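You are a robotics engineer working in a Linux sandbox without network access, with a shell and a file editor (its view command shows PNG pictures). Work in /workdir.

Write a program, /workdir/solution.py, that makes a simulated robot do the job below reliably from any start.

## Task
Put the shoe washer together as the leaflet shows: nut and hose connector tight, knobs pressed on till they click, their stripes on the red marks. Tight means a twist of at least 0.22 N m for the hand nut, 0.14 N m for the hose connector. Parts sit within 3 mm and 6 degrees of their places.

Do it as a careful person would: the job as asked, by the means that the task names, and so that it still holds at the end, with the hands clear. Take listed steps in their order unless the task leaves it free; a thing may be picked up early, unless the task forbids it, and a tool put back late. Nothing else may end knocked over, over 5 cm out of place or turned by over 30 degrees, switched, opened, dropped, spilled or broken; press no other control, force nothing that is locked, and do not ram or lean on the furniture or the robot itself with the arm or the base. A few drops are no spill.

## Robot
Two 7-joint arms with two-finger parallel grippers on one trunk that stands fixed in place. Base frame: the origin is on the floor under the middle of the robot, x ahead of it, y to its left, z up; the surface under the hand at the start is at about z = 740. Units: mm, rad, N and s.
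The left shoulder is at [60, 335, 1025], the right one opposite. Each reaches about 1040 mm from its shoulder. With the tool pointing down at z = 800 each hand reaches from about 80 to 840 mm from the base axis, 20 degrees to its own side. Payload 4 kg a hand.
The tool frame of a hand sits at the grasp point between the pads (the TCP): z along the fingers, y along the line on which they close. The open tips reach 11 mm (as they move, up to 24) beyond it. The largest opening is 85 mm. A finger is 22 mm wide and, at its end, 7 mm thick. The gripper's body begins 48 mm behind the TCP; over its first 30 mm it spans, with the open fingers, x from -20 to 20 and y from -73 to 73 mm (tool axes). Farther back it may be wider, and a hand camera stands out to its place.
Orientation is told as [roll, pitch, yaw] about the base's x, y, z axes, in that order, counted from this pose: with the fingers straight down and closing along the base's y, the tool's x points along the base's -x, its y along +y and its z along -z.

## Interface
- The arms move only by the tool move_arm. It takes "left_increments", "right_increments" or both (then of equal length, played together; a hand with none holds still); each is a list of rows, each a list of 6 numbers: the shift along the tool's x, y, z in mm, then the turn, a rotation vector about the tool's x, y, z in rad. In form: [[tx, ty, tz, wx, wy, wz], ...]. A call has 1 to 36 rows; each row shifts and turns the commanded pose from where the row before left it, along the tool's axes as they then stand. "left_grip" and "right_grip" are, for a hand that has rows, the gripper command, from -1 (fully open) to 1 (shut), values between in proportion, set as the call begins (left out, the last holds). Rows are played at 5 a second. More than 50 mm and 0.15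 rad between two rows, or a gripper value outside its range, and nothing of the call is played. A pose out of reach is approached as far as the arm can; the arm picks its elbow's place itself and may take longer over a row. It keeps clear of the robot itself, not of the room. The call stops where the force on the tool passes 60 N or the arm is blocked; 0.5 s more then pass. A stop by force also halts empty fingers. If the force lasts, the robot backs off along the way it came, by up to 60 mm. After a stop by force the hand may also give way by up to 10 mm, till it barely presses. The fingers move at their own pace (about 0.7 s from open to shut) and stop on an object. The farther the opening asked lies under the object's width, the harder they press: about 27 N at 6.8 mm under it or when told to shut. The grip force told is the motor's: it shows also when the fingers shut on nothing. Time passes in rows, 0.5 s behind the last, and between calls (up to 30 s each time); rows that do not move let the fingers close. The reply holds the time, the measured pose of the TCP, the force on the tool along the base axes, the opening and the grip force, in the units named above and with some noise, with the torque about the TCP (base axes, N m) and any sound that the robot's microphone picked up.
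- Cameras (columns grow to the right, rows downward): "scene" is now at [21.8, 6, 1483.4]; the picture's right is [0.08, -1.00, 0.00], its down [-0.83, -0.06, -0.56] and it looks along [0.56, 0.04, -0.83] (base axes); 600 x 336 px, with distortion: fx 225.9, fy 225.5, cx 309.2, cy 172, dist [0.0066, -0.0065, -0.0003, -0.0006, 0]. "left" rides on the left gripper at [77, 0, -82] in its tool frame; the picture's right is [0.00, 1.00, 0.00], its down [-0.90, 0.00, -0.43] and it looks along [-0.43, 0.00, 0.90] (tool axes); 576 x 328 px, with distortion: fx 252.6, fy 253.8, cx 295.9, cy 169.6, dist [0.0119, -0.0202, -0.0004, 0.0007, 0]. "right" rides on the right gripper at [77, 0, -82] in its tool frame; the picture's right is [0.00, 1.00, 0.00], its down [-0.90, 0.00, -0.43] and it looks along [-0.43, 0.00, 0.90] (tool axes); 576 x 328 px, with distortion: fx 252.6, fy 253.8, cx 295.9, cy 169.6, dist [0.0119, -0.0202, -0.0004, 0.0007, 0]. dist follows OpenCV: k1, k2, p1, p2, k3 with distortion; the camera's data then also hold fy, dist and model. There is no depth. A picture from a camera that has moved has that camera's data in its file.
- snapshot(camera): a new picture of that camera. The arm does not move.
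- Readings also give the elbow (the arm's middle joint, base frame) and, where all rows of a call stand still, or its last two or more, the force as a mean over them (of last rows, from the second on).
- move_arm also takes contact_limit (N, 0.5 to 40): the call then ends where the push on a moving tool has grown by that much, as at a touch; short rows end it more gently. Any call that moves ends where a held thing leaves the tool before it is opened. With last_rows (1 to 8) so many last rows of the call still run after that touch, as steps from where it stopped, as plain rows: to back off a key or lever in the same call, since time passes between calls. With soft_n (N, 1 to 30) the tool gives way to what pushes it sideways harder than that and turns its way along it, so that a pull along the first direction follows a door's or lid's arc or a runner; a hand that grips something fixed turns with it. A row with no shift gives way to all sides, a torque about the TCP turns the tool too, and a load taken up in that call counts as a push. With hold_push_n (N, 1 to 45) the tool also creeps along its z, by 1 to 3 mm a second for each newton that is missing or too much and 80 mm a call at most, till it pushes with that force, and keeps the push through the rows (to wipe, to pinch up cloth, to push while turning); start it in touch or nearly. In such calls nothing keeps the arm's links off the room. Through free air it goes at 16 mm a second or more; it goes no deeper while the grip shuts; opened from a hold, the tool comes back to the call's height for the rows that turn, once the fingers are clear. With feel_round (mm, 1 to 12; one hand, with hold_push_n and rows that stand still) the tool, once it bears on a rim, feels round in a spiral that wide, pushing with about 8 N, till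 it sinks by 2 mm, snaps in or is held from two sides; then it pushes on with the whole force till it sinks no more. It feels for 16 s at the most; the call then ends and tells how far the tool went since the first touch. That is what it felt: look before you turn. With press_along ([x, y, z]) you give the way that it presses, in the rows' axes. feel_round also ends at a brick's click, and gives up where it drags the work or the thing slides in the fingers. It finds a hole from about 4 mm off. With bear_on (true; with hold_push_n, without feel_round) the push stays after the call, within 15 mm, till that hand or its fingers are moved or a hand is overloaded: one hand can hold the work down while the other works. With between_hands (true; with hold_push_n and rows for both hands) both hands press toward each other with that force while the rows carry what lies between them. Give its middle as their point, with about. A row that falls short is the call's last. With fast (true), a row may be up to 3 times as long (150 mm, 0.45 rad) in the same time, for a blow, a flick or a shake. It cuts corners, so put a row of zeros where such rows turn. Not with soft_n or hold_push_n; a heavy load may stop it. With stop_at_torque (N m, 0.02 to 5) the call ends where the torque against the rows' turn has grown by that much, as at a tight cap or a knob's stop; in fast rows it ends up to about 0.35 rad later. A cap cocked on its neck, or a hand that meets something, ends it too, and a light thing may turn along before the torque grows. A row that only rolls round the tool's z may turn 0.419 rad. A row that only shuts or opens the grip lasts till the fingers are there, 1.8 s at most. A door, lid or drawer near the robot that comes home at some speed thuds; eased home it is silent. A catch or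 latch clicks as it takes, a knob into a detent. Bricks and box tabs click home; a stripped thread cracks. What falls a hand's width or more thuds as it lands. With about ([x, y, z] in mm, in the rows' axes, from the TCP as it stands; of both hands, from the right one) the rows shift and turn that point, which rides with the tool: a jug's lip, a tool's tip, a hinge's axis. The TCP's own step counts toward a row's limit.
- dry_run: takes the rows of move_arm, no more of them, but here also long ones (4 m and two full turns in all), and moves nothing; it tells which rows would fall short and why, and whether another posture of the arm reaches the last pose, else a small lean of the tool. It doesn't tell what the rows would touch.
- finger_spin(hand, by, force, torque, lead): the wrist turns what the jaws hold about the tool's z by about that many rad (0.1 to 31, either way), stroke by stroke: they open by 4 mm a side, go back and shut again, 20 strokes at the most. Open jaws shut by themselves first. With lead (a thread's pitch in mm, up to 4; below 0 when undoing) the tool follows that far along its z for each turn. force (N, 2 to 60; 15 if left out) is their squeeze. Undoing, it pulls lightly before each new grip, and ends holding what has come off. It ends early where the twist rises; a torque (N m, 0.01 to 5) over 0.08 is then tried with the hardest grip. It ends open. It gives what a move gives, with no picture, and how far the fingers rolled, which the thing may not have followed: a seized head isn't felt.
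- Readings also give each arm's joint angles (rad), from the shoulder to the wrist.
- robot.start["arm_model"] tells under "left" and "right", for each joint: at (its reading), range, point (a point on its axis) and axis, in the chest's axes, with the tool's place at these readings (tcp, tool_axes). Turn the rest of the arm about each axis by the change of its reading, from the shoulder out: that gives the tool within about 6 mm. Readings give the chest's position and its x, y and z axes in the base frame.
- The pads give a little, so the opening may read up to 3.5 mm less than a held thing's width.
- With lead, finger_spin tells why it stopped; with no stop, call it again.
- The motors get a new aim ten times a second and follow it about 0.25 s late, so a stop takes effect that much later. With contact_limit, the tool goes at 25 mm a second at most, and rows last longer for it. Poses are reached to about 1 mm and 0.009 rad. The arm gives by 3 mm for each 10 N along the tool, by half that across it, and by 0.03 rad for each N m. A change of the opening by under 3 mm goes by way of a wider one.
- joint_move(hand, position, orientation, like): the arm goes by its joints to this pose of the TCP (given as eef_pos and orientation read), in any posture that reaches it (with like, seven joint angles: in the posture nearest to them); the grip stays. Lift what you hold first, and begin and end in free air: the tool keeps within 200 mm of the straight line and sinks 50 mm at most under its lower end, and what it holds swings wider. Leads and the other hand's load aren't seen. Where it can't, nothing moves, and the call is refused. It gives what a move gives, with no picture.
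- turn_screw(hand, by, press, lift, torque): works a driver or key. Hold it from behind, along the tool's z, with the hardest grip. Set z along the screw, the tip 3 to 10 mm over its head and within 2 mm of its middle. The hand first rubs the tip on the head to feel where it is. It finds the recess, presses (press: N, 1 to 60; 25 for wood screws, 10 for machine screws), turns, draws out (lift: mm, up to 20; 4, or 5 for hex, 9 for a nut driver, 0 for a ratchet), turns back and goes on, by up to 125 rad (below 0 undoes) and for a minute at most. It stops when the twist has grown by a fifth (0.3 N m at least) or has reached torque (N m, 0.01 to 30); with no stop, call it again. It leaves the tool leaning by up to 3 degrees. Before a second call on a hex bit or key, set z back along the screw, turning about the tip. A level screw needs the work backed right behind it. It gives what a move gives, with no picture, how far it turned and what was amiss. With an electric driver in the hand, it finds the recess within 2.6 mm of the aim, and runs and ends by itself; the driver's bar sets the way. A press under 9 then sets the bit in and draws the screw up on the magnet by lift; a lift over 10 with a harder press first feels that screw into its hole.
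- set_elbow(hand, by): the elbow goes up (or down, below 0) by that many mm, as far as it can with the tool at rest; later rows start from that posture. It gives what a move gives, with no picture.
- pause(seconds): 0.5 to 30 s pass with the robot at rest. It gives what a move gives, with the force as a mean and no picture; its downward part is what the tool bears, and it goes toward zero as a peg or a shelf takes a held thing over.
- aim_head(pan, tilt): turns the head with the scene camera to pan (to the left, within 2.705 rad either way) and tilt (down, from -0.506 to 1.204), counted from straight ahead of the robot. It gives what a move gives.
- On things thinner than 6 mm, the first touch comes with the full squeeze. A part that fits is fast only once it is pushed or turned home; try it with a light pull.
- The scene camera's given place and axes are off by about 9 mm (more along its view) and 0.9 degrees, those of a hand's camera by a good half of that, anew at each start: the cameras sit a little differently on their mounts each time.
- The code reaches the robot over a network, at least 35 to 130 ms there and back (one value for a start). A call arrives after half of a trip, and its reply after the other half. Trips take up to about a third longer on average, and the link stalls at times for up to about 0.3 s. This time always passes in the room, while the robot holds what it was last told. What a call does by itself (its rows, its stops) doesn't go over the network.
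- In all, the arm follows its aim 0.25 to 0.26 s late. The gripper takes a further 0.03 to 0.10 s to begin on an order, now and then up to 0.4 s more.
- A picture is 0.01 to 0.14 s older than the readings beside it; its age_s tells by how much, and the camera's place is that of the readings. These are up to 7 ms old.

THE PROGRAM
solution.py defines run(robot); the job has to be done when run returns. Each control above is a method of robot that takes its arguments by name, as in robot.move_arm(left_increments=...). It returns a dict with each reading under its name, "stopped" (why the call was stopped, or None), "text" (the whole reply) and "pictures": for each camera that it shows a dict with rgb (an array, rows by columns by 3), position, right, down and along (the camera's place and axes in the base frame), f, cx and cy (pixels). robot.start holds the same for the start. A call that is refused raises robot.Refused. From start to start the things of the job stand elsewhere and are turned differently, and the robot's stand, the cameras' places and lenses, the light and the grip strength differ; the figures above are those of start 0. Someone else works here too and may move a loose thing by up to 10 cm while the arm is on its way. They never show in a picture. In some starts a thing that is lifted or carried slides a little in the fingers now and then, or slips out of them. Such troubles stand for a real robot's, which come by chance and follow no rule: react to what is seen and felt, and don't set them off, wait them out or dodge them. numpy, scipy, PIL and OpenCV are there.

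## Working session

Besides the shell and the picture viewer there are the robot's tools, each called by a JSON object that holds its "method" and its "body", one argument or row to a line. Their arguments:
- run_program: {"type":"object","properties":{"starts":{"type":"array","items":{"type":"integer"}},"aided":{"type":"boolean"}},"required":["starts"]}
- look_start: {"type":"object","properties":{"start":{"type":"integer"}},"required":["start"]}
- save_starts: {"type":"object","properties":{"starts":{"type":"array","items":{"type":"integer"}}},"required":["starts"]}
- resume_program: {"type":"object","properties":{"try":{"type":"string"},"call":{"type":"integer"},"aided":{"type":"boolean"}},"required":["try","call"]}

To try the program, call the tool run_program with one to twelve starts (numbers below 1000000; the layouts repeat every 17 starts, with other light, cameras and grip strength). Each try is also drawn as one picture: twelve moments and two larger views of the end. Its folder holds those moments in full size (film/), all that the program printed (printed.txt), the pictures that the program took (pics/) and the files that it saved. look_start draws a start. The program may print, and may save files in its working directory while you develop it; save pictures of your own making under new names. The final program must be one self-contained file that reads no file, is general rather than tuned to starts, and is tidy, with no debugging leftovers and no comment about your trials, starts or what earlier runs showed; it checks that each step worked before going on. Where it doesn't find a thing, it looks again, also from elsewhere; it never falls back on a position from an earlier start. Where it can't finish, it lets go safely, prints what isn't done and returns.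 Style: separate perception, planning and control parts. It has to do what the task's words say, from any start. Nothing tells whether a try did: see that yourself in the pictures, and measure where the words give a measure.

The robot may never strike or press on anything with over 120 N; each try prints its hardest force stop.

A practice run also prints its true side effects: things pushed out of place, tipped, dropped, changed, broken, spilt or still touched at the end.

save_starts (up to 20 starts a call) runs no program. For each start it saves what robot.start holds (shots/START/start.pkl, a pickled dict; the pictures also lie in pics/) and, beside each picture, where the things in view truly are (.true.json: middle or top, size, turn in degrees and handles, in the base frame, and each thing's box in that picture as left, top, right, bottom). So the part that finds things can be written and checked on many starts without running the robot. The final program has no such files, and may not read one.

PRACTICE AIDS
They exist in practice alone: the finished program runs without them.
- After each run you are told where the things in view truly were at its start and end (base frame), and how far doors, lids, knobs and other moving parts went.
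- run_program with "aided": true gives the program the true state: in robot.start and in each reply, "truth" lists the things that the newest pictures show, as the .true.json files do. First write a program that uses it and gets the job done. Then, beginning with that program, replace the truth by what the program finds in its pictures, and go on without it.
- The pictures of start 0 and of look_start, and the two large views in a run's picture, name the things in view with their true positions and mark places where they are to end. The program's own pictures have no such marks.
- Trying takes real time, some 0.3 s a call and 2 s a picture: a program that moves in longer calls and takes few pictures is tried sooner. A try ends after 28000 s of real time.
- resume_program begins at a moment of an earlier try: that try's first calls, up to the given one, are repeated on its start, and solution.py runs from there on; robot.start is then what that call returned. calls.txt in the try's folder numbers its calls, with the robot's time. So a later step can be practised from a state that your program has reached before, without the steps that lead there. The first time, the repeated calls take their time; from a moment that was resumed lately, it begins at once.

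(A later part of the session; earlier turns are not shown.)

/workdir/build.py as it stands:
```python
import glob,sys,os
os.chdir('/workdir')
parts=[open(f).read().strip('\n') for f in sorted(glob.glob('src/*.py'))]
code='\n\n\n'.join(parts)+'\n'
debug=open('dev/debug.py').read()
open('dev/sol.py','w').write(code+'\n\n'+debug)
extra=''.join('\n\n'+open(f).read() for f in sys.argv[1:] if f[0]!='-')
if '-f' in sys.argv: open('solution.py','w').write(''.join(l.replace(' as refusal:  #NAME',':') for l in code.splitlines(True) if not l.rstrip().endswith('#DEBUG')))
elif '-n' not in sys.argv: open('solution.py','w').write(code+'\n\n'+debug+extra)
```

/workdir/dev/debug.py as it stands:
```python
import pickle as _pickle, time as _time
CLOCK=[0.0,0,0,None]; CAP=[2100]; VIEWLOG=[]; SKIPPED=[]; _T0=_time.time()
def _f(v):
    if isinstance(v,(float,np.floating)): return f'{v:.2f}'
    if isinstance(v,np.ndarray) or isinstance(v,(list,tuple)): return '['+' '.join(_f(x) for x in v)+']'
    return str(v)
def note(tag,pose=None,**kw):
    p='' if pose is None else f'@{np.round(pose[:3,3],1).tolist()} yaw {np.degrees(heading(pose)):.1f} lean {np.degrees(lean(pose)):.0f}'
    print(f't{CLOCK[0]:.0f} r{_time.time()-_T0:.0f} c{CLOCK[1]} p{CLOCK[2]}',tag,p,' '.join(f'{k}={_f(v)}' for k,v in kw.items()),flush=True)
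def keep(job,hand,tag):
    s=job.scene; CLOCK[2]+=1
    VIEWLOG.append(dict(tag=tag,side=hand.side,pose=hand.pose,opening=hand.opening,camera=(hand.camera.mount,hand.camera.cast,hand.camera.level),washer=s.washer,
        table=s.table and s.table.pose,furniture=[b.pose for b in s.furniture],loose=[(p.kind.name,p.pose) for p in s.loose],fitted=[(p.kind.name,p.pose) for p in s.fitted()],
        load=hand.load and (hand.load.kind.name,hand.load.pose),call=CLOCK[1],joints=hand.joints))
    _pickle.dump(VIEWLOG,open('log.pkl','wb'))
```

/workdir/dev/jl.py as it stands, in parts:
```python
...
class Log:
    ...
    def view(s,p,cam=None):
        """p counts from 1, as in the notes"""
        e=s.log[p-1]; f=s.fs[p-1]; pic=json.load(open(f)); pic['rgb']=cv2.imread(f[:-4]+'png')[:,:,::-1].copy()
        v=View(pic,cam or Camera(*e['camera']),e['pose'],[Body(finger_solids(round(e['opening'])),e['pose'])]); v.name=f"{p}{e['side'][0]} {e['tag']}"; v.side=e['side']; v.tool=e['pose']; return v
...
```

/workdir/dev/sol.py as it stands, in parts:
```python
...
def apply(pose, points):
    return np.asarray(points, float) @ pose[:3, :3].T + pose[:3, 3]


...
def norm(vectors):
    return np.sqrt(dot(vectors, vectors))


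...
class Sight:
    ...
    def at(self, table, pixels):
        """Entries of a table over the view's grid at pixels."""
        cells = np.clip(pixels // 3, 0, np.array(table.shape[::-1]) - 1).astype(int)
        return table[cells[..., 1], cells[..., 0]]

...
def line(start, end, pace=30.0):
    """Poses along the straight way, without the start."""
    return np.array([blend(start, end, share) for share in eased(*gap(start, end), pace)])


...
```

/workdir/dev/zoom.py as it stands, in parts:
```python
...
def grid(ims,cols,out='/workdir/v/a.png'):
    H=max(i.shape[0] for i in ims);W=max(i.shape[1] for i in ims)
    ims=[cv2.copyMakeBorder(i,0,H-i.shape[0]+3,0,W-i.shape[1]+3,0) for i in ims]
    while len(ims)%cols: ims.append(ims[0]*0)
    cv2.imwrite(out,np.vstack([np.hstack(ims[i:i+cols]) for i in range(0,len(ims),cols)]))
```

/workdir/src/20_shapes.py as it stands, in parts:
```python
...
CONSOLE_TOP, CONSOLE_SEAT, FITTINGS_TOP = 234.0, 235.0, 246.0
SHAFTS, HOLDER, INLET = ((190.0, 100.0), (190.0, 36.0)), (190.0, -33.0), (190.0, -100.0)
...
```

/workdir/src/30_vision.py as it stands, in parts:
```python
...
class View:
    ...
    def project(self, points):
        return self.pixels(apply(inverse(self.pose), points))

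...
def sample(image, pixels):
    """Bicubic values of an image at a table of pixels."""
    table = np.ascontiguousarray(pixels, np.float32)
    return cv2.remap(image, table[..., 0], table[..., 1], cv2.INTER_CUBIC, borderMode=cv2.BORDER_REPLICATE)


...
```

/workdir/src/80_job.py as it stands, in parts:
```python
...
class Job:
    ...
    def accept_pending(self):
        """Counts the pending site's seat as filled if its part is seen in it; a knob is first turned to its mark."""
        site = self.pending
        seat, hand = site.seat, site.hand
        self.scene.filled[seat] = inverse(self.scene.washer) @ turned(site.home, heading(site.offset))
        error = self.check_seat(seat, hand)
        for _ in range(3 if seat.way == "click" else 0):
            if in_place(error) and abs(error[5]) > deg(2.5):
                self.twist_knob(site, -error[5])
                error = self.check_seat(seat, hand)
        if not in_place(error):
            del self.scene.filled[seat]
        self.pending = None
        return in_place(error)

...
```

```bash
cd /workdir && for s in 20 21 22 23 24 25 27 29 31; do echo == $s; grep -E "seated knob|held knob|confirm knob" runs/016_start$s/printed.txt | sed -E 's/ r[0-9]+ c[0-9]+//' | cut -c1-150; done; cat dev/ds.py
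```

```text
== 20
t1187 p85 confirm knob @[639.0, 169.5, 740.0] yaw -32.4 lean 0 share=0.70 overlap=0.86 views=1.00 moved=[0.47 -0.01 -0.00 -0.00 -0.00 -2.16]
t1205 p86 held knob  slip=[0.11 0.23 0.19 -0.51 0.03 0.98] slant=27.10 drop=0.00 w=32.40 q=[0.29 0.74 -0.05 0.92 -0.21 1.07 0.56]
t1217 p87 seated knob  share=0.83 overlap=0.96 views=1.00 error=[0.57 -0.47 1.48 4.05]
t1228 p88 seated knob  share=0.98 overlap=0.95 views=1.00 error=[0.62 -0.56 2.77 0.61]
t1235 p89 confirm knob @[382.0, -388.3, 740.0] yaw -3.7 lean 0 share=0.81 overlap=0.87 views=1.00 moved=[1.54 -0.17 0.00 -0.00 -0.00 -2.27]
t1254 p90 held knob  slip=[-0.02 -0.09 0.52 0.31 0.11 -0.61] slant=27.10 drop=0.00 w=32.00 q=[0.44 0.81 0.09 0.79 -0.28 1.12 0.48]
t1266 p91 seated knob  share=0.98 overlap=0.96 views=1.00 error=[0.66 -0.47 2.57 1.32]
t1458 p100 seated knob  share=0.98 overlap=0.93 views=3.00 error=[0.02 0.18 -0.24 -0.42]
t1458 p100 seated knob  share=1.00 overlap=0.92 views=3.00 error=[0.10 0.25 -0.34 -0.22]
== 21
t1489 p93 confirm knob @[660.3, 458.5, 740.0] yaw -80.1 lean 0 share=0.65 overlap=0.92 views=1.00 moved=[-0.16 -0.60 0.00 -0.00 0.00 13.13]
t1521 p94 held knob  slip=[0.25 -0.22 0.28 -0.18 0.23 -0.81] slant=14.44 drop=0.00 w=34.10 q=[0.34 0.74 -0.38 0.90 0.50 1.50 1.74]
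t1534 p95 seated knob  share=0.96 overlap=0.96 views=1.00 error=[-0.71 -0.39 0.48 -10.91]
t1547 p96 seated knob  share=0.87 overlap=0.96 views=1.00 error=[-0.39 -0.35 0.05 -0.96]
t1557 p97 confirm knob @[282.2, -320.5, 740.0] yaw -17.0 lean 0 share=0.78 overlap=0.89 views=1.00 moved=[0.70 -0.08 0.00 -0.00 -0.00 -1.60]
t1576 p98 held knob  slip=[0.15 0.01 0.34 0.17 0.14 -0.70] slant=14.09 drop=0.00 w=32.00 q=[0.32 0.67 -0.21 0.99 0.05 1.26 0.34]
t1587 p99 seated knob  share=0.76 overlap=0.94 views=1.00 error=[-0.05 -0.19 -0.65 -0.37]
t1832 p111 seated knob  share=0.97 overlap=0.93 views=3.00 error=[0.38 -0.62 0.04 -2.60]
t1832 p111 seated knob  share=0.89 overlap=0.93 views=3.00 error=[0.36 -0.61 -0.21 -0.03]
== 22
t1321 p77 confirm knob @[592.6, 280.0, 740.0] yaw 113.8 lean 0 share=0.79 overlap=0.91 views=1.00 moved=[-0.62 -1.10 0.00 -0.00 -0.00 2.35]
t1344 p78 held knob  slip=[0.22 0.05 0.21 0.00 0.10 -1.46] slant=0.26 drop=0.00 w=31.90 q=[0.47 0.66 0.17 0.99 -0.10 1.50 1.18]
t1357 p79 seated knob  share=0.78 overlap=0.93 views=1.00 error=[0.13 -0.09 0.09 -0.80]
t1364 p80 confirm knob @[244.3, -327.9, 740.0] yaw -20.1 lean 0 share=0.71 overlap=0.88 views=1.00 moved=[0.95 -0.27 0.00 -0.00 -0.00 -0.38]
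t1384 p81 held knob  slip=[0.20 -0.10 0.37 0.22 0.19 -0.87] slant=14.10 drop=0.00 w=31.70 q=[0.62 0.54 0.30 1.23 -0.25 1.17 0.41]
t1397 p82 seated knob  share=0.68 overlap=0.93 views=1.00 error=[0.25 0.34 -0.67 -0.86]
t1612 p91 seated knob  share=0.84 overlap=0.90 views=2.79 error=[0.15 -0.08 -0.09 -0.90]
t1612 p91 seated knob  share=0.91 overlap=0.85 views=3.00 error=[0.19 -0.11 -0.19 -0.09]
== 23
t1647 p102 confirm knob @[527.2, 286.8, 740.0] yaw 31.9 lean 0 share=0.83 overlap=0.94 views=1.00 moved=[1.42 -0.70 0.00 -0.00 -0.00 -2.48]
t1664 p103 held knob  slip=[0.07 -0.41 -0.25 0.01 0.08 -1.79] slant=0.23 drop=0.00 w=31.90 q=[0.58 0.69 0.39 0.94 -0.24 1.55 0.52]
t1673 p104 seated knob  share=0.73 overlap=0.95 views=1.00 error=[0.19 -0.04 -0.80 -1.43]
t1684 p105 confirm knob @[198.3, -345.7, 740.0] yaw -27.6 lean 0 share=0.86 overlap=0.86 views=1.00 moved=[-0.64 -1.25 -0.00 -0.00 -0.00 0.98]
t1705 p106 held knob  slip=[0.15 -0.27 0.06 -0.05 0.13 0.24] slant=14.15 drop=0.00 w=32.20 q=[0.51 0.67 0.29 1.00 -0.42 1.44 1.33]
t1717 p107 seated knob  share=0.76 overlap=0.96 views=1.00 error=[0.23 -0.35 0.14 -1.02]
t1915 p116 seated knob  share=0.83 overlap=0.93 views=2.03 error=[0.03 -0.57 0.09 -3.94]
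t1915 p116 seated knob  share=0.87 overlap=0.92 views=3.00 error=[0.03 -0.69 -0.07 -0.48]
== 24
t1202 p73 confirm knob @[358.4, -332.3, 740.0] yaw -0.3 lean 0 share=0.82 overlap=0.88 views=1.00 moved=[1.62 -0.86 -0.00 -0.00 0.00 -0.26]
t1220 p74 held knob  slip=[0.07 0.05 0.19 -0.74 0.03 2.96] slant=13.81 drop=0.00 w=32.00 q=[-0.10 0.66 -0.82 1.20 0.27 1.32 0.93]
t1229 p75 seated knob  share=0.70 overlap=0.94 views=1.00 error=[0.21 -0.33 -0.70 1.39]
t1235 p76 confirm knob @[638.1, 28.3, 740.0] yaw -161.2 lean 0 share=0.89 overlap=0.84 views=1.00 moved=[0.95 0.16 -0.00 0.00 -0.00 1.26]
t1264 p77 held knob  slip=[-0.20 -0.05 -0.13 1.00 -0.06 -1.96] slant=26.87 drop=0.00 w=32.30 q=[0.78 0.67 -0.04 1.06 0.50 1.46 -1.69]
t1273 p78 seated knob  share=0.96 overlap=0.92 views=1.00 error=[0.69 0.52 2.27 -4.50]
t1284 p79 seated knob  share=0.98 overlap=0.92 views=1.00 error=[0.93 0.72 2.26 -0.24]
t1461 p88 seated knob  share=0.93 overlap=0.83 views=2.25 error=[0.38 -0.60 0.00 1.34]
t1461 p88 seated knob  share=0.96 overlap=0.82 views=2.92 error=[0.10 -0.43 0.27 -0.36]
== 25
t1331 p84 confirm knob @[697.8, 306.5, 740.0] yaw -90.6 lean 0 share=0.73 overlap=0.90 views=1.00 moved=[0.68 0.27 -0.00 -0.00 0.00 -7.33]
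t1357 p85 held knob  slip=[-0.10 -0.31 -0.16 0.42 0.02 1.69] slant=13.92 drop=0.00 w=32.00 q=[-0.06 0.97 -1.22 0.81 1.16 1.75 1.64]
t1366 p86 seated knob  share=0.90 overlap=0.96 views=1.00 error=[0.35 0.29 -1.18 2.56]
t1378 p87 seated knob  share=0.92 overlap=0.96 views=1.00 error=[0.12 0.12 -0.99 0.97]
t1396 p88 confirm knob @[602.8, -95.2, 740.0] yaw -53.6 lean 0 share=0.85 overlap=0.89 views=1.00 moved=[5.01 4.03 0.00 0.00 -0.00 -5.60]
t1416 p89 held knob  slip=[0.28 0.30 0.14 0.21 0.03 0.86] slant=14.21 drop=0.00 w=32.00 q=[0.32 0.70 0.00 1.67 -0.09 1.02 -0.27]
t1463 p90 confirm knob @[445.3, -174.2, 740.0] yaw 1.1 lean 0 share=0.82 overlap=0.87 views=1.00 moved=[-0.59 0.39 -0.01 -0.00 -0.00 1.05]
t1480 p91 held knob  slip=[-0.11 0.05 0.02 -0.10 -0.01 0.38] slant=14.44 drop=0.00 w=32.00 q=[0.36 0.67 0.09 0.97 0.03 1.26 -0.36]
t1492 p92 seated knob  share=0.72 overlap=0.89 views=1.00 error=[0.72 0.42 0.30 0.99]
t1716 p101 seated knob  share=0.83 overlap=0.89 views=3.00 error=[0.16 -0.56 -1.05 0.33]
t1716 p101 seated knob  share=0.92 overlap=0.89 views=3.00 error=[0.07 -0.52 -0.87 1.58]
== 27
t1176 p73 confirm knob @[423.8, 467.3, 740.0] yaw -134.8 lean 0 share=0.86 overlap=0.92 views=1.00 moved=[0.43 0.51 0.00 0.00 0.00 0.64]
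t1199 p74 held knob  slip=[0.09 -0.02 -0.17 0.35 0.00 1.48] slant=13.69 drop=0.00 w=32.50 q=[0.47 0.70 0.35 0.94 -0.46 1.49 -1.76]
t1212 p75 seated knob  share=0.79 overlap=0.91 views=1.00 error=[-0.06 -0.85 -1.66 2.18]
t1225 p76 confirm knob @[241.5, -367.0, 740.0] yaw -0.1 lean 0 share=0.78 overlap=0.89 views=1.00 moved=[1.54 -0.17 0.00 -0.00 -0.00 -0.31]
t1246 p77 held knob  slip=[0.28 -0.06 0.33 0.26 0.21 -1.01] slant=14.10 drop=0.00 w=32.40 q=[0.04 1.01 -1.48 0.98 1.12 1.57 -0.27]
t1258 p78 seated knob  share=0.72 overlap=0.92 views=1.00 error=[0.36 -0.07 0.03 0.19]
t1462 p87 seated knob  share=0.92 overlap=0.83 views=3.00 error=[-0.11 0.30 -0.25 5.06]
t1462 p87 seated knob  share=0.96 overlap=0.84 views=3.00 error=[-0.13 0.61 -0.30 0.00]
== 29
t1548 p86 confirm knob @[478.8, 329.1, 740.0] yaw 37.2 lean 0 share=0.91 overlap=0.90 views=1.00 moved=[0.41 -0.39 0.00 -0.00 -0.00 -0.38]
t1565 p87 held knob  slip=[0.35 -0.06 0.34 0.01 0.15 -1.43] slant=0.26 drop=0.00 w=31.90 q=[0.58 0.63 0.31 1.05 -0.18 1.49 1.24]
t1574 p88 seated knob  share=0.87 overlap=0.94 views=1.00 error=[0.20 -0.39 0.53 0.23]
t1581 p89 confirm knob @[308.8, -336.0, 740.0] yaw -97.2 lean 0 share=0.77 overlap=0.89 views=1.00 moved=[-0.40 -0.14 -0.00 0.00 -0.00 0.07]
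t1601 p90 held knob  slip=[-0.10 0.08 0.38 -0.14 0.14 0.55] slant=13.92 drop=0.00 w=31.90 q=[0.98 0.58 0.69 1.24 -0.27 1.21 -0.37]
t1610 p91 seated knob  share=0.76 overlap=0.92 views=1.00 error=[0.65 0.58 0.41 0.31]
t1838 p100 seated knob  share=0.92 overlap=0.91 views=3.00 error=[0.23 0.67 -0.46 -1.49]
t1838 p100 seated knob  share=0.94 overlap=0.90 views=3.00 error=[0.25 0.76 -0.33 0.68]
== 31
t1417 p92 confirm knob @[662.9, 257.3, 740.0] yaw 93.4 lean 0 share=0.72 overlap=0.89 views=1.00 moved=[-0.64 -0.36 -0.00 -0.00 -0.00 -13.79]
t1435 p93 held knob  slip=[0.03 -0.25 0.05 0.13 -0.02 -0.49] slant=14.21 drop=0.00 w=32.10 q=[0.32 0.61 0.01 1.09 -0.13 1.22 0.49]
t1444 p94 seated knob  share=0.73 overlap=0.95 views=1.00 error=[0.21 -0.04 -0.61 -0.75]
t1457 p95 confirm knob @[428.1, -347.1, 740.0] yaw -97.5 lean 0 share=0.68 overlap=0.89 views=1.00 moved=[1.08 1.56 -0.00 0.00 0.00 -4.61]
t1478 p96 held knob  slip=[0.08 0.03 0.10 -0.45 0.00 -0.89] slant=26.87 drop=0.00 w=32.00 q=[0.34 0.79 -0.84 1.06 0.98 1.28 2.02]
t1486 p97 seated knob  share=0.70 overlap=0.95 views=1.00 error=[-0.62 0.21 -0.66 -0.46]
t1664 p106 seated knob  share=0.92 overlap=0.87 views=3.00 error=[0.16 0.20 -0.16 -0.09]
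t1664 p106 seated knob  share=0.91 overlap=0.88 views=3.00 error=[0.34 0.35 -0.17 0.52]
from dv import *
import re
def sdir(n): return glob.glob(f'/workdir/runs/01[01]_start{n}')[0]
def survey(n):
    cams={c:Camera() for c in ('left','right','scene')}; log=pickle.load(open(sdir(n)+'/log.pkl','rb')); out=[]
    fs=[f for f in sorted(glob.glob(sdir(n)+'/pics/*.json')) if '/000_' not in f and 'true' not in f]
    for f,(tag,side,pose,opening,told) in zip(fs,log):
        p=json.load(open(f)); p['rgb']=cv2.imread(f[:-4]+'png')[:,:,::-1].copy()
        v=View(p,cams[side],pose,[Body(finger_solids(round(opening)),pose)]); v.name=f'{len(out)}{side[0]}'; v.side=side; v.tag=tag; v.tool=pose; out.append(v)
    return out,cams
def truth(n):
    T=[]
    for c in ('scene','left','right'):
        for t in json.load(open(f'/workdir/shots/{n}/pics/000_{c}.true.json'))['things']:
            if not any(u['name']==t['name'] and u['centre']==t['centre'] for u in T): T.append(t)
    return T
def washer_truth(n):
    T=[t for t in truth(n) if t['name']=='shoe washer'][0]; a=deg(T['yaw']+90)
    return frame((T['centre'][0]-31.5*np.cos(a),T['centre'][1]-31.5*np.sin(a),740))@turn(z=a)
def show(vs,s=1,cols=3,gain=1.2): grid([overlay(v,[],'all',s,gain) for v in vs],cols)
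np.set_printoptions(precision=2,suppress=True,linewidth=200)
def calibrated(n):
    vs,cams=survey(n); W,c=pickle.load(open('/workdir/dev/cal.pkl','rb'))[n]
    for s in SIDES: cams[s].cast,cams[s].mount,cams[s].level=c[s].cast,c[s].mount,c[s].level
    return vs,cams,W
def mosaic(vs,W,z=740,res=1.5,rx=(-330,560),ry=(-750,800),others=()):
    c=W[:3,3]; X,Y=np.meshgrid(np.arange(rx[1],rx[0],-res),np.arange(ry[1],ry[0],-res),indexing='ij'); P=np.stack([X+c[0],Y+c[1],X*0+z],-1)
    best=np.full(X.shape,1e9); im=np.zeros(X.shape+(3,),np.float32)
    for v in vs:
        px=v.project(P); d=norm((P-v.eye)[...,:2]); ok=v.holds(px)&~((px[...,1]>215)&(abs(px[...,0]-296)>85))&(d<best)
        im[ok]=sample(v.rgb,px)[ok]; best[ok]=d[ok]
    im=np.clip(255*(np.maximum(im[...,::-1],0)/255)**(1/1.3),0,255).astype(np.uint8).copy()
    T=lambda p:(int(round((ry[1]-(p[1]-c[1]))/res)),int(round((rx[1]-(p[0]-c[0]))/res)))
    for x in range(-300,rx[1],100):
        for y in range(-700,ry[1],100): cv2.circle(im,T(c+(x,y,0)),1,(255,0,255),-1)
        cv2.putText(im,str(x),T(c+(x,ry[1],0)),0,.4,(0,255,255))
    for y in range(-700,ry[1],100): cv2.putText(im,str(y),T(c+(rx[0]+5,y+15,0)),0,.4,(0,255,255))
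    return im,T
def starts(n,cams):
    st=pickle.load(open(f'/workdir/shots/{n}/start.pkl','rb'))
    class R: start=st
    out=[]
    for s in SIDES:
        h=Hand(R,s); out.append(View(st['pictures'][s],cams[s],h.pose,[Body(finger_solids(85),h.pose)]))
    return out
def evid(v,colours,s=1):
    pal={'white':(255,255,255),'grey':(128,128,128),'black':(255,0,255),'blue':(255,80,0),'green':(0,255,0),'table':(0,70,0),'pale':(255,255,0),'red':(0,0,255),'pink':(160,120,255),'wood':(0,80,160),'orange':(0,140,255),'yellow':(0,255,255),'brass':(0,200,200)}
    im=np.zeros(v.rgb.shape,np.float32)
    for c in colours: e=v.evidence(c)[...,None]; im=im*(1-e)+e*np.array(pal[c])
    return cv2.resize(im.astype(np.uint8),None,fx=s,fy=s)
NAMES={'spindle spacer':'spacer'}
def truths(n):
    txt=open(sdir(n)+'/printed.txt').read(); T=truth(n); return T
ORDER=((BRUSH,6),(FILTER,2),(RINGS['black'],1),(RINGS['orange'],1),(RINGS['yellow'],1),(DISC,1),(NUT,1),(CUP,1),(CONNECTOR,1),(KNOB,2),(SPACER,2))
KINDS={k.name:k for k,_ in ORDER}
def world(n):
    vs,cams,W=calibrated(n); table,F=pickle.load(open('/workdir/dev/fur.pkl','rb'))[n][2:]
    parts=[Part(KINDS[k],p) for k,p in pickle.load(open('/workdir/dev/parts.pkl','rb')).get(n,[])]
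    return vs,W,table,F,parts
def crops(vs,c,bodies,r=110,size=300,maxn=8):
    c=np.array(c,float); out=[]
    for v in sorted(vs,key=lambda v:norm(v.eye-c)):
        p=v.project(c)
        if v.holds(p,-10) and len(out)<maxn:
            h=int(r*253/norm(v.eye-c)); x,y=p.astype(int); out.append(overlay(v,bodies,(x-h,y-h,x+h,y+h),size=size,gain=1.4))
    return out
```

```bash
cd /workdir/dev && export OMP_NUM_THREADS=1 OPENBLAS_NUM_THREADS=1 && cat > k1.py <<'E'
from jl import *
import sys
def rect(v,W,at,z,half=30,res=0.2):
    X,Y=np.meshgrid(np.arange(half,-half,-res),np.arange(half,-half,-res),indexing='ij')
    P=apply(W,np.stack([X+at[0],Y+at[1],X*0+z],-1))
    im=np.clip(sample(v.rgb,v.project(P)),0,255)[...,::-1].astype(np.uint8).copy()
    c=int(half/res); cv2.line(im,(c,0),(c,40),(0,255,0),1); cv2.line(im,(c,c),(c,2*c),(0,255,0),1)
    d=v.eye-apply(W,(*at,z)); cv2.putText(im,f'{v.name} d{norm(d):.0f} tilt{np.degrees(np.arccos(d[2]/norm(d))):.0f}',(2,12),0,.4,(0,0,255)); return im
ims=[]
for st,ps in ((27,(75,78,85,86,87)),(23,(104,107,114,115,116)),(21,(96,99,109,110,111))):
    L=Log(16,st); W=L.log[-1]['washer']
    for p in ps: ims.append(rect(L.view(p),W,SHAFTS[0],CONSOLE_SEAT+17.6))
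grid(ims,5)
E
python3 k1.py
```

```text
(no output)
```

View /workdir/v/a.png

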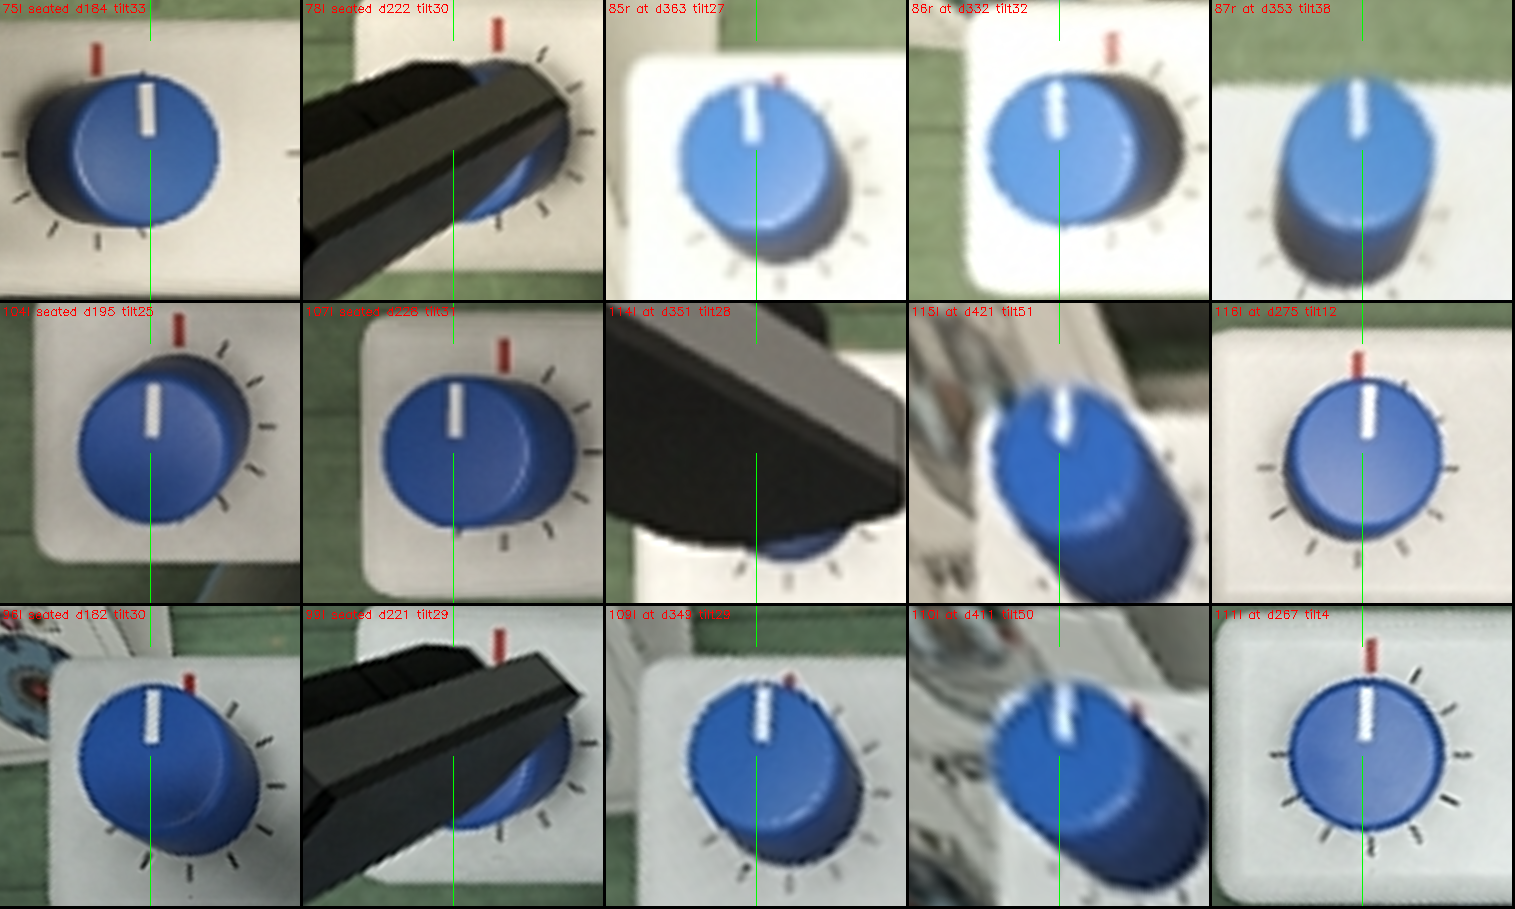

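```bash
cd /workdir && grep -v -E "washer  share|found |dry run|HEARD|stroke|tighten|again|lower|laid" runs/016_start29/printed.txt | sed -E 's/ r[0-9]+ c[0-9]+//; s/doubt=\[[^]]*\]//' | grep -E "UNWIND|unwound|no way|Trying|STOP|plan |refused" | cut -c1-175 | head -90
```

```text
t133 p23 no way @[280.9, 276.7, 868.2] yaw 3.6 lean 153 side=right q=[-1.53 0.90 -1.66 1.45 0.43 1.92 1.40]
t149 p23 UNWIND @[281.2, 273.8, 868.1] yaw 33.5 lean 153 side=right q=[-1.57 -0.78 -2.72 1.46 0.03 0.59 -0.75]
t193 p23 unwound @[308.1, -20.4, 1103.5] yaw 51.8 lean 180 q=[0.75 0.20 -0.17 1.45 0.03 1.49 -0.02]
t230 p23 plan wash disc @[282.1, 273.2, 778.2] yaw 33.6 lean 153 side=right cost=2.97 slant=27.00 opening=66.00 seat=[0.00 0.00 64.00] way=slide
t276 p26 plan black brush ring @[399.9, -235.2, 780.7] yaw -49.9 lean 180 side=right cost=1.52 slant=0.00 opening=62.00 seat=[0.00 0.00 94.00] way=slide
t327 p29 plan spacer @[555.8, 322.0, 766.3] yaw -68.2 lean 180 side=left cost=0.86 slant=0.00 opening=56.70 seat=[0.00 0.00 124.00] way=slide
t373 p32 plan orange brush ring @[647.4, -249.1, 780.7] yaw -69.4 lean 180 side=right cost=0.32 slant=0.00 opening=62.00 seat=[0.00 0.00 140.00] way=slide
t419 p35 plan spacer @[660.0, 113.7, 766.3] yaw -43.3 lean 180 side=left cost=0.98 slant=0.00 opening=56.70 seat=[0.00 0.00 170.00] way=slide
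t457 p38 plan yellow brush ring @[256.1, -234.0, 780.7] yaw -83.7 lean 180 side=left cost=0.62 slant=0.00 opening=62.00 seat=[0.00 0.00 186.00] way=slide
t494 p41 plan hand nut @[586.3, 396.0, 765.9] yaw -4.7 lean 180 side=left cost=0.15 slant=0.00 opening=64.00 seat=[0.00 0.00 216.00] way=screw
t682 p44 UNWIND @[379.7, -605.6, 1121.4] yaw -0.4 lean 169 side=right q=[1.72 -0.17 2.48 1.49 -0.04 1.38 0.77]
t695 p44 unwound @[335.5, -624.2, 1107.4] yaw -46.6 lean 180 q=[-1.00 0.23 -0.24 1.41 0.06 1.51 -0.05]
t718 p48 UNWIND @[379.4, 606.7, 1120.0] yaw -0.0 lean 169 side=left q=[1.29 -0.48 1.57 1.50 0.42 1.45 0.31]
t729 p48 unwound @[335.9, 624.0, 1105.0] yaw 45.9 lean 180 q=[-1.02 0.22 -0.26 1.43 0.05 1.49 -0.04]
t733 p48 plan wall brush @[419.0, 524.9, 916.8] yaw -8.3 lean 180 side=left cost=0.30 slant=0.00 opening=45.00 seat=[-91.25 91.25 84.00] way=rail
t787 p51 plan wall brush @[412.1, 352.3, 916.8] yaw 135.9 lean 180 side=left cost=0.30 slant=0.00 opening=45.00 seat=[91.25 91.25 84.00] way=rail
t835 p54 plan wall brush @[440.6, 225.8, 916.8] yaw -5.2 lean 180 side=left cost=0.36 slant=0.20 opening=45.00 seat=[-129.05 0.00 84.00] way=rail
t853 p55 UNWIND @[243.0, -7.9, 1167.8] yaw 1.2 lean 180 side=left q=[-1.46 -0.25 -2.21 1.26 -0.21 1.72 -0.82]
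t865 p55 no way @[128.0, -58.7, 1262.0] yaw -80.2 lean 180 side=left q=[-2.38 -0.18 -2.52 0.97 -0.12 2.02 0.20]
t899 p57 UNWIND @[241.7, -7.3, 1200.7] yaw 1.1 lean 180 side=left q=[-1.54 -0.25 -2.31 1.14 -0.19 1.83 -0.85]
t912 p57 unwound @[308.5, 22.5, 1107.8] yaw -51.1 lean 180 q=[0.72 0.21 -0.21 1.43 0.04 1.51 -0.04]
t920 p57 plan wall brush @[242.9, -469.7, 916.8] yaw 0.2 lean 180 side=right cost=0.68 slant=0.00 opening=45.00 seat=[91.25 -91.25 84.00] way=rail
t980 p60 plan wall brush @[720.1, -379.7, 769.9] yaw -3.4 lean 179 side=right cost=0.74 slant=0.99 opening=44.00 seat=[266.74 -191.53 16.45] way=rest
t1032 p64 plan wall brush @[640.6, -367.5, 770.5] yaw 84.7 lean 137 side=right cost=2.78 slant=42.72 opening=45.00 seat=[129.05 0.00 84.00] way=rail
t1056 p65 UNWIND @[496.6, -2.2, 1166.1] yaw -178.8 lean 134 side=right q=[-1.70 -0.23 -2.48 1.55 0.53 0.89 2.10]
t1152 p66 UNWIND @[502.8, -3.6, 1168.2] yaw -179.4 lean 135 side=right q=[-1.77 -0.23 -2.53 1.52 0.50 0.90 2.13]
t1186 p66 UNWIND @[495.4, -1.9, 1169.3] yaw -179.5 lean 135 side=right q=[-1.80 -0.21 -2.60 1.53 0.55 0.92 2.09]
t1249 p68 UNWIND @[499.0, -5.2, 1198.8] yaw -179.5 lean 132 side=right q=[-1.70 -0.20 -2.49 1.50 0.56 0.93 2.10]
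t1264 p68 unwound @[309.9, -21.4, 1108.2] yaw 51.6 lean 179 q=[0.73 0.21 -0.19 1.42 0.04 1.52 -0.03]
t1283 p70 plan wall brush @[622.5, -451.9, 768.1] yaw 2.6 lean 174 side=right cost=1.64 slant=6.17 opening=44.00 seat=[283.05 -281.71 18.08] way=rest
t1326 p74 plan wall brush @[678.4, -457.5, 769.3] yaw -84.8 lean 146 side=right cost=3.04 slant=34.31 opening=45.00 seat=[226.42 -305.07 -0.02] way=rest
t1370 p76 plan wall brush @[615.1, -297.6, 916.8] yaw -90.0 lean 180 side=right cost=0.30 slant=0.00 opening=45.00 seat=[-91.25 -91.25 84.00] way=rail
t1420 p79 plan lint filter @[376.0, -337.9, 916.8] yaw -123.4 lean 180 side=right cost=0.31 slant=0.00 opening=45.00 seat=[-0.00 -134.05 84.00] way=rail
t1486 p82 plan lint filter @[265.1, 489.2, 916.8] yaw 152.6 lean 180 side=left cost=0.31 slant=0.00 opening=45.00 seat=[0.00 134.05 84.00] way=rail
t1548 p85 plan knob @[478.3, 329.1, 766.6] yaw -52.4 lean 180 side=left cost=0.37 slant=0.00 opening=54.00 seat=[190.00 100.00 235.00] way=click
t1581 p88 plan knob @[309.4, -332.2, 768.6] yaw -97.3 lean 166 side=left cost=1.67 slant=14.00 opening=54.00 seat=[190.00 36.00 235.00] way=click
t1616 p91 UNWIND @[381.9, -604.9, 1118.6] yaw 0.1 lean 168 side=right q=[1.33 -0.31 1.84 1.51 0.20 1.37 0.53]
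t1628 p91 unwound @[338.1, -622.5, 1108.6] yaw -46.0 lean 180 q=[-1.04 0.23 -0.29 1.41 0.07 1.51 -0.06]
t1637 p91 plan soap cup @[490.4, -322.0, 780.2] yaw 93.8 lean 180 side=right cost=0.41 slant=0.00 opening=58.00 seat=[190.00 -33.00 235.00] way=set
t1667 p94 no way @[200.3, -318.7, 858.4] yaw -2.3 lean 166 side=left q=[0.07 0.23 1.15 1.50 -0.39 1.45 1.09]
t1667 p94 no way @[201.0, -316.5, 858.4] yaw -32.3 lean 166 side=left q=[0.07 0.23 1.15 1.50 -0.39 1.45 1.09]
t1682 p94 plan hose connector @[208.5, -316.8, 768.4] yaw -152.3 lean 166 side=left cost=1.85 slant=14.00 opening=50.50 seat=[190.00 -100.00 235.00] way=screw
```

```bash
cd /workdir && awk '/^t1032 /{f=1} /^t1283 /{f=0} f' runs/016_start29/printed.txt | sed -E 's/ r[0-9]+ c[0-9]+//; s/doubt=\[[^]]*\]//' | cut -c1-230 | head -70; grep -c "no way" runs/016_start29/printed.txt
```

```text
t1032 p64 plan wall brush @[640.6, -367.5, 770.5] yaw 84.7 lean 137 side=right cost=2.78 slant=42.72 opening=45.00 seat=[129.05 0.00 84.00] way=rail
t1032 p65 confirm wall brush @[649.7, -190.1, 753.9] yaw 176.7 lean 89 share=0.92 overlap=0.83 views=1.00 moved=[1.15 0.46 -0.69 -0.64 -0.13 3.82]
t1042 p65 grip  blocked=False opening=23.00 width=23.00 F=[0.20 0.06 0.28] M=[-0.01 -0.02 -0.01] off=[-0.34 1.56 0.54 0.07 0.30 0.04]
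t1056 p65 UNWIND @[496.6, -2.2, 1166.1] yaw -178.8 lean 134 side=right q=[-1.70 -0.23 -2.48 1.55 0.53 0.89 2.10]
t1064 p65 joint move refused  why=it found no way there; nothing moved
t1067 p65 joint move refused  why=it found no way there; nothing moved
t1071 p65 joint move refused  why=it found no way there; nothing moved
t1073 p65 joint move refused  why=it found no way there; nothing moved
t1077 p65 joint move refused  why=it found no way there; nothing moved
t1079 p65 joint move refused  why=it found no way there; nothing moved
t1090 p66 held wall brush  slip=[1.11 -0.16 1.04 0.51 -0.84 -0.50] slant=45.61 drop=0.00 w=23.00 q=[-1.77 -0.22 -2.57 1.55 0.57 0.91 2.07]
t1090 p66 washer  share=0.86 moved=[1.45 -0.97 0.17] 
t1094 p66 lower  to=134.20 at=135.01 touched=False F=[-0.36 0.27 -0.50] M=[0.02 0.01 -0.02] off=[-0.03 -7.32 135.01 0.10 -0.24 -11.66]
t1096 p66 laid  out=2.00 push=[0.02 -0.42 -0.24] F=[-0.58 -0.09 -0.69] M=[0.00 0.06 0.02]
t1098 p66 laid  out=3.50 push=[0.03 -1.34 -0.05] F=[-1.55 -0.09 -0.01] M=[-0.01 0.22 0.01]
t1099 p66 lower  to=123.20 at=130.88 touched=True F=[0.00 0.50 0.40] M=[0.01 0.04 -0.02] off=[-3.33 2.47 130.88 -0.04 0.22 0.01]
t1110 p66 lower  to=134.20 at=133.90 touched=False F=[0.01 -0.01 -0.77] M=[0.00 -0.03 0.02] off=[-0.46 -9.83 133.90 0.07 0.02 12.06]
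t1113 p66 laid  out=2.00 push=[-0.07 -0.06 -0.12] F=[0.03 0.17 -0.36] M=[0.00 0.02 0.04]
t1115 p66 laid  out=3.50 push=[-0.04 0.03 -0.24] F=[0.10 0.12 -0.73] M=[0.00 0.00 0.02]
t1117 p66 laid  out=5.00 push=[-0.11 0.02 -0.21] F=[0.29 0.42 -0.63] M=[-0.01 0.02 0.02]
t1120 p66 lower  to=123.20 at=130.56 touched=True F=[0.60 -0.80 0.50] M=[-0.01 0.01 0.00] off=[2.85 5.25 130.56 -0.10 0.14 -0.30]
t1124 p66 lower  to=134.20 at=133.95 touched=False F=[0.42 -0.15 -0.53] M=[0.04 0.00 -0.03] off=[0.46 -10.82 133.95 -0.16 -0.05 -11.84]
t1127 p66 laid  out=2.00 push=[-0.13 0.00 -0.22] F=[-0.23 0.07 -0.66] M=[0.03 -0.02 -0.02]
t1128 p66 laid  out=3.50 push=[-0.04 0.02 -0.17] F=[-0.17 0.02 -0.52] M=[0.01 -0.02 -0.02]
t1130 p66 laid  out=5.00 push=[-0.01 0.01 -0.31] F=[0.15 0.14 -0.91] M=[-0.01 0.01 0.02]
t1133 p66 lower  to=123.20 at=130.58 touched=True F=[-0.20 0.00 0.30] M=[0.02 -0.01 0.01] off=[-2.32 6.66 130.58 -0.04 -0.14 0.16]
t1142 p66 lower  to=134.20 at=134.20 touched=False F=[0.17 -0.21 -0.34] M=[-0.01 -0.01 0.00] off=[-0.23 -7.77 134.20 0.08 -0.06 11.87]
t1144 p66 laid  out=2.00 push=[0.09 -0.04 -0.26] F=[0.00 0.07 -0.78] M=[-0.03 0.01 -0.02]
t1146 p66 laid  out=3.50 push=[0.07 -0.00 -0.24] F=[0.00 -0.43 -0.72] M=[0.02 0.00 -0.01]
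t1148 p66 laid  out=5.00 push=[0.10 0.02 -0.24] F=[0.39 -0.32 -0.69] M=[0.00 0.03 0.01]
t1151 p66 lower  to=123.20 at=129.95 touched=True F=[-1.10 -0.70 0.20] M=[-0.03 -0.02 0.00] off=[2.47 6.49 129.95 -0.16 -0.06 -0.04]
t1152 p66 UNWIND @[502.8, -3.6, 1168.2] yaw -179.4 lean 135 side=right q=[-1.77 -0.23 -2.53 1.52 0.50 0.90 2.13]
t1160 p66 joint move refused  why=it found no way there; nothing moved
t1162 p66 joint move refused  why=it found no way there; nothing moved
t1166 p66 joint move refused  why=it found no way there; nothing moved
t1168 p66 joint move refused  why=it found no way there; nothing moved
t1173 p66 joint move refused  why=it found no way there; nothing moved
t1175 p66 joint move refused  why=it found no way there; nothing moved
t1186 p66 UNWIND @[495.4, -1.9, 1169.3] yaw -179.5 lean 135 side=right q=[-1.80 -0.21 -2.60 1.53 0.55 0.92 2.09]
t1193 p66 joint move refused  why=it found no way there; nothing moved
t1196 p66 joint move refused  why=it found no way there; nothing moved
t1200 p66 joint move refused  why=it found no way there; nothing moved
t1202 p66 joint move refused  why=it found no way there; nothing moved
t1206 p66 joint move refused  why=it found no way there; nothing moved
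t1208 p66 joint move refused  why=it found no way there; nothing moved
t1219 p67 held wall brush  slip=[-0.99 0.12 -0.98 0.06 2.71 -0.06] slant=44.88 drop=0.00 w=22.90 q=[-1.78 -0.21 -2.57 1.54 0.53 0.90 2.10]
t1219 p67 washer  share=0.91 moved=[1.03 -0.77 0.14] 
t1227 p67 lower  to=134.20 at=133.98 touched=False F=[-0.44 -0.03 -0.79] M=[-0.02 -0.03 0.00] off=[-0.65 -8.04 133.98 0.03 -0.06 -11.97]
t1230 p67 laid  out=2.00 push=[-0.17 -0.12 -0.19] F=[-0.14 0.28 -0.56] M=[0.02 0.02 -0.02]
t1231 p67 laid  out=3.50 push=[0.95 0.06 0.00] F=[0.25 -0.91 0.01] M=[-0.17 0.00 -0.02]
t1233 p67 laid  out=5.00 push=[0.77 0.02 -0.18] F=[0.01 -0.85 -0.55] M=[-0.13 -0.01 -0.01]
t1236 p67 lower  to=123.20 at=122.64 touched=False F=[0.39 -1.99 -1.09] M=[-0.25 -0.02 -0.03] off=[-0.38 5.00 122.64 -0.19 -0.25 -0.04]
t1239 p67 lower  to=99.20 at=98.92 touched=False F=[1.18 -0.40 -0.88] M=[-0.06 -0.19 0.01] off=[-0.75 2.44 98.92 0.21 0.09 0.05]
t1244 p67 lower  to=-3 at=0.11 touched=False F=[-3.59 -1.06 4.00] M=[-0.18 -0.12 0.12] off=[-0.93 1.26 0.11 0.16 0.09 0.28]
t1249 p68 washer  share=0.92 moved=[1.72 -1.12 0.17] 
t1249 p68 seated wall brush  share=0.00 overlap=0.00 views=0.00 error=[0.00 0.00 0.00 0.00]
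t1249 p68 UNWIND @[499.0, -5.2, 1198.8] yaw -179.5 lean 132 side=right q=[-1.70 -0.20 -2.49 1.50 0.56 0.93 2.10]
t1264 p68 unwound @[309.9, -21.4, 1108.2] yaw 51.6 lean 179 q=[0.73 0.21 -0.19 1.42 0.04 1.52 -0.03]
t1273 p70 seated wall brush  share=0.78 overlap=0.80 views=1.95 error=[1.01 -1.38 -0.96 2.01]
27
```

```bash
cd /workdir && sed -i 's/abs(error\[5\]) > deg(2.5)/abs(error[5]) > deg(2)/' src/80_job.py && sed -i 's/CAP=\[2100\]/CAP=[3000]/' dev/debug.py && python3 build.py && python3 -c "import solution" && free -m && nproc
```

```text
               total        used        free      shared  buff/cache   available
Mem:            3984         361        3432          13         418        3623
Swap:              0           0           0
2
```

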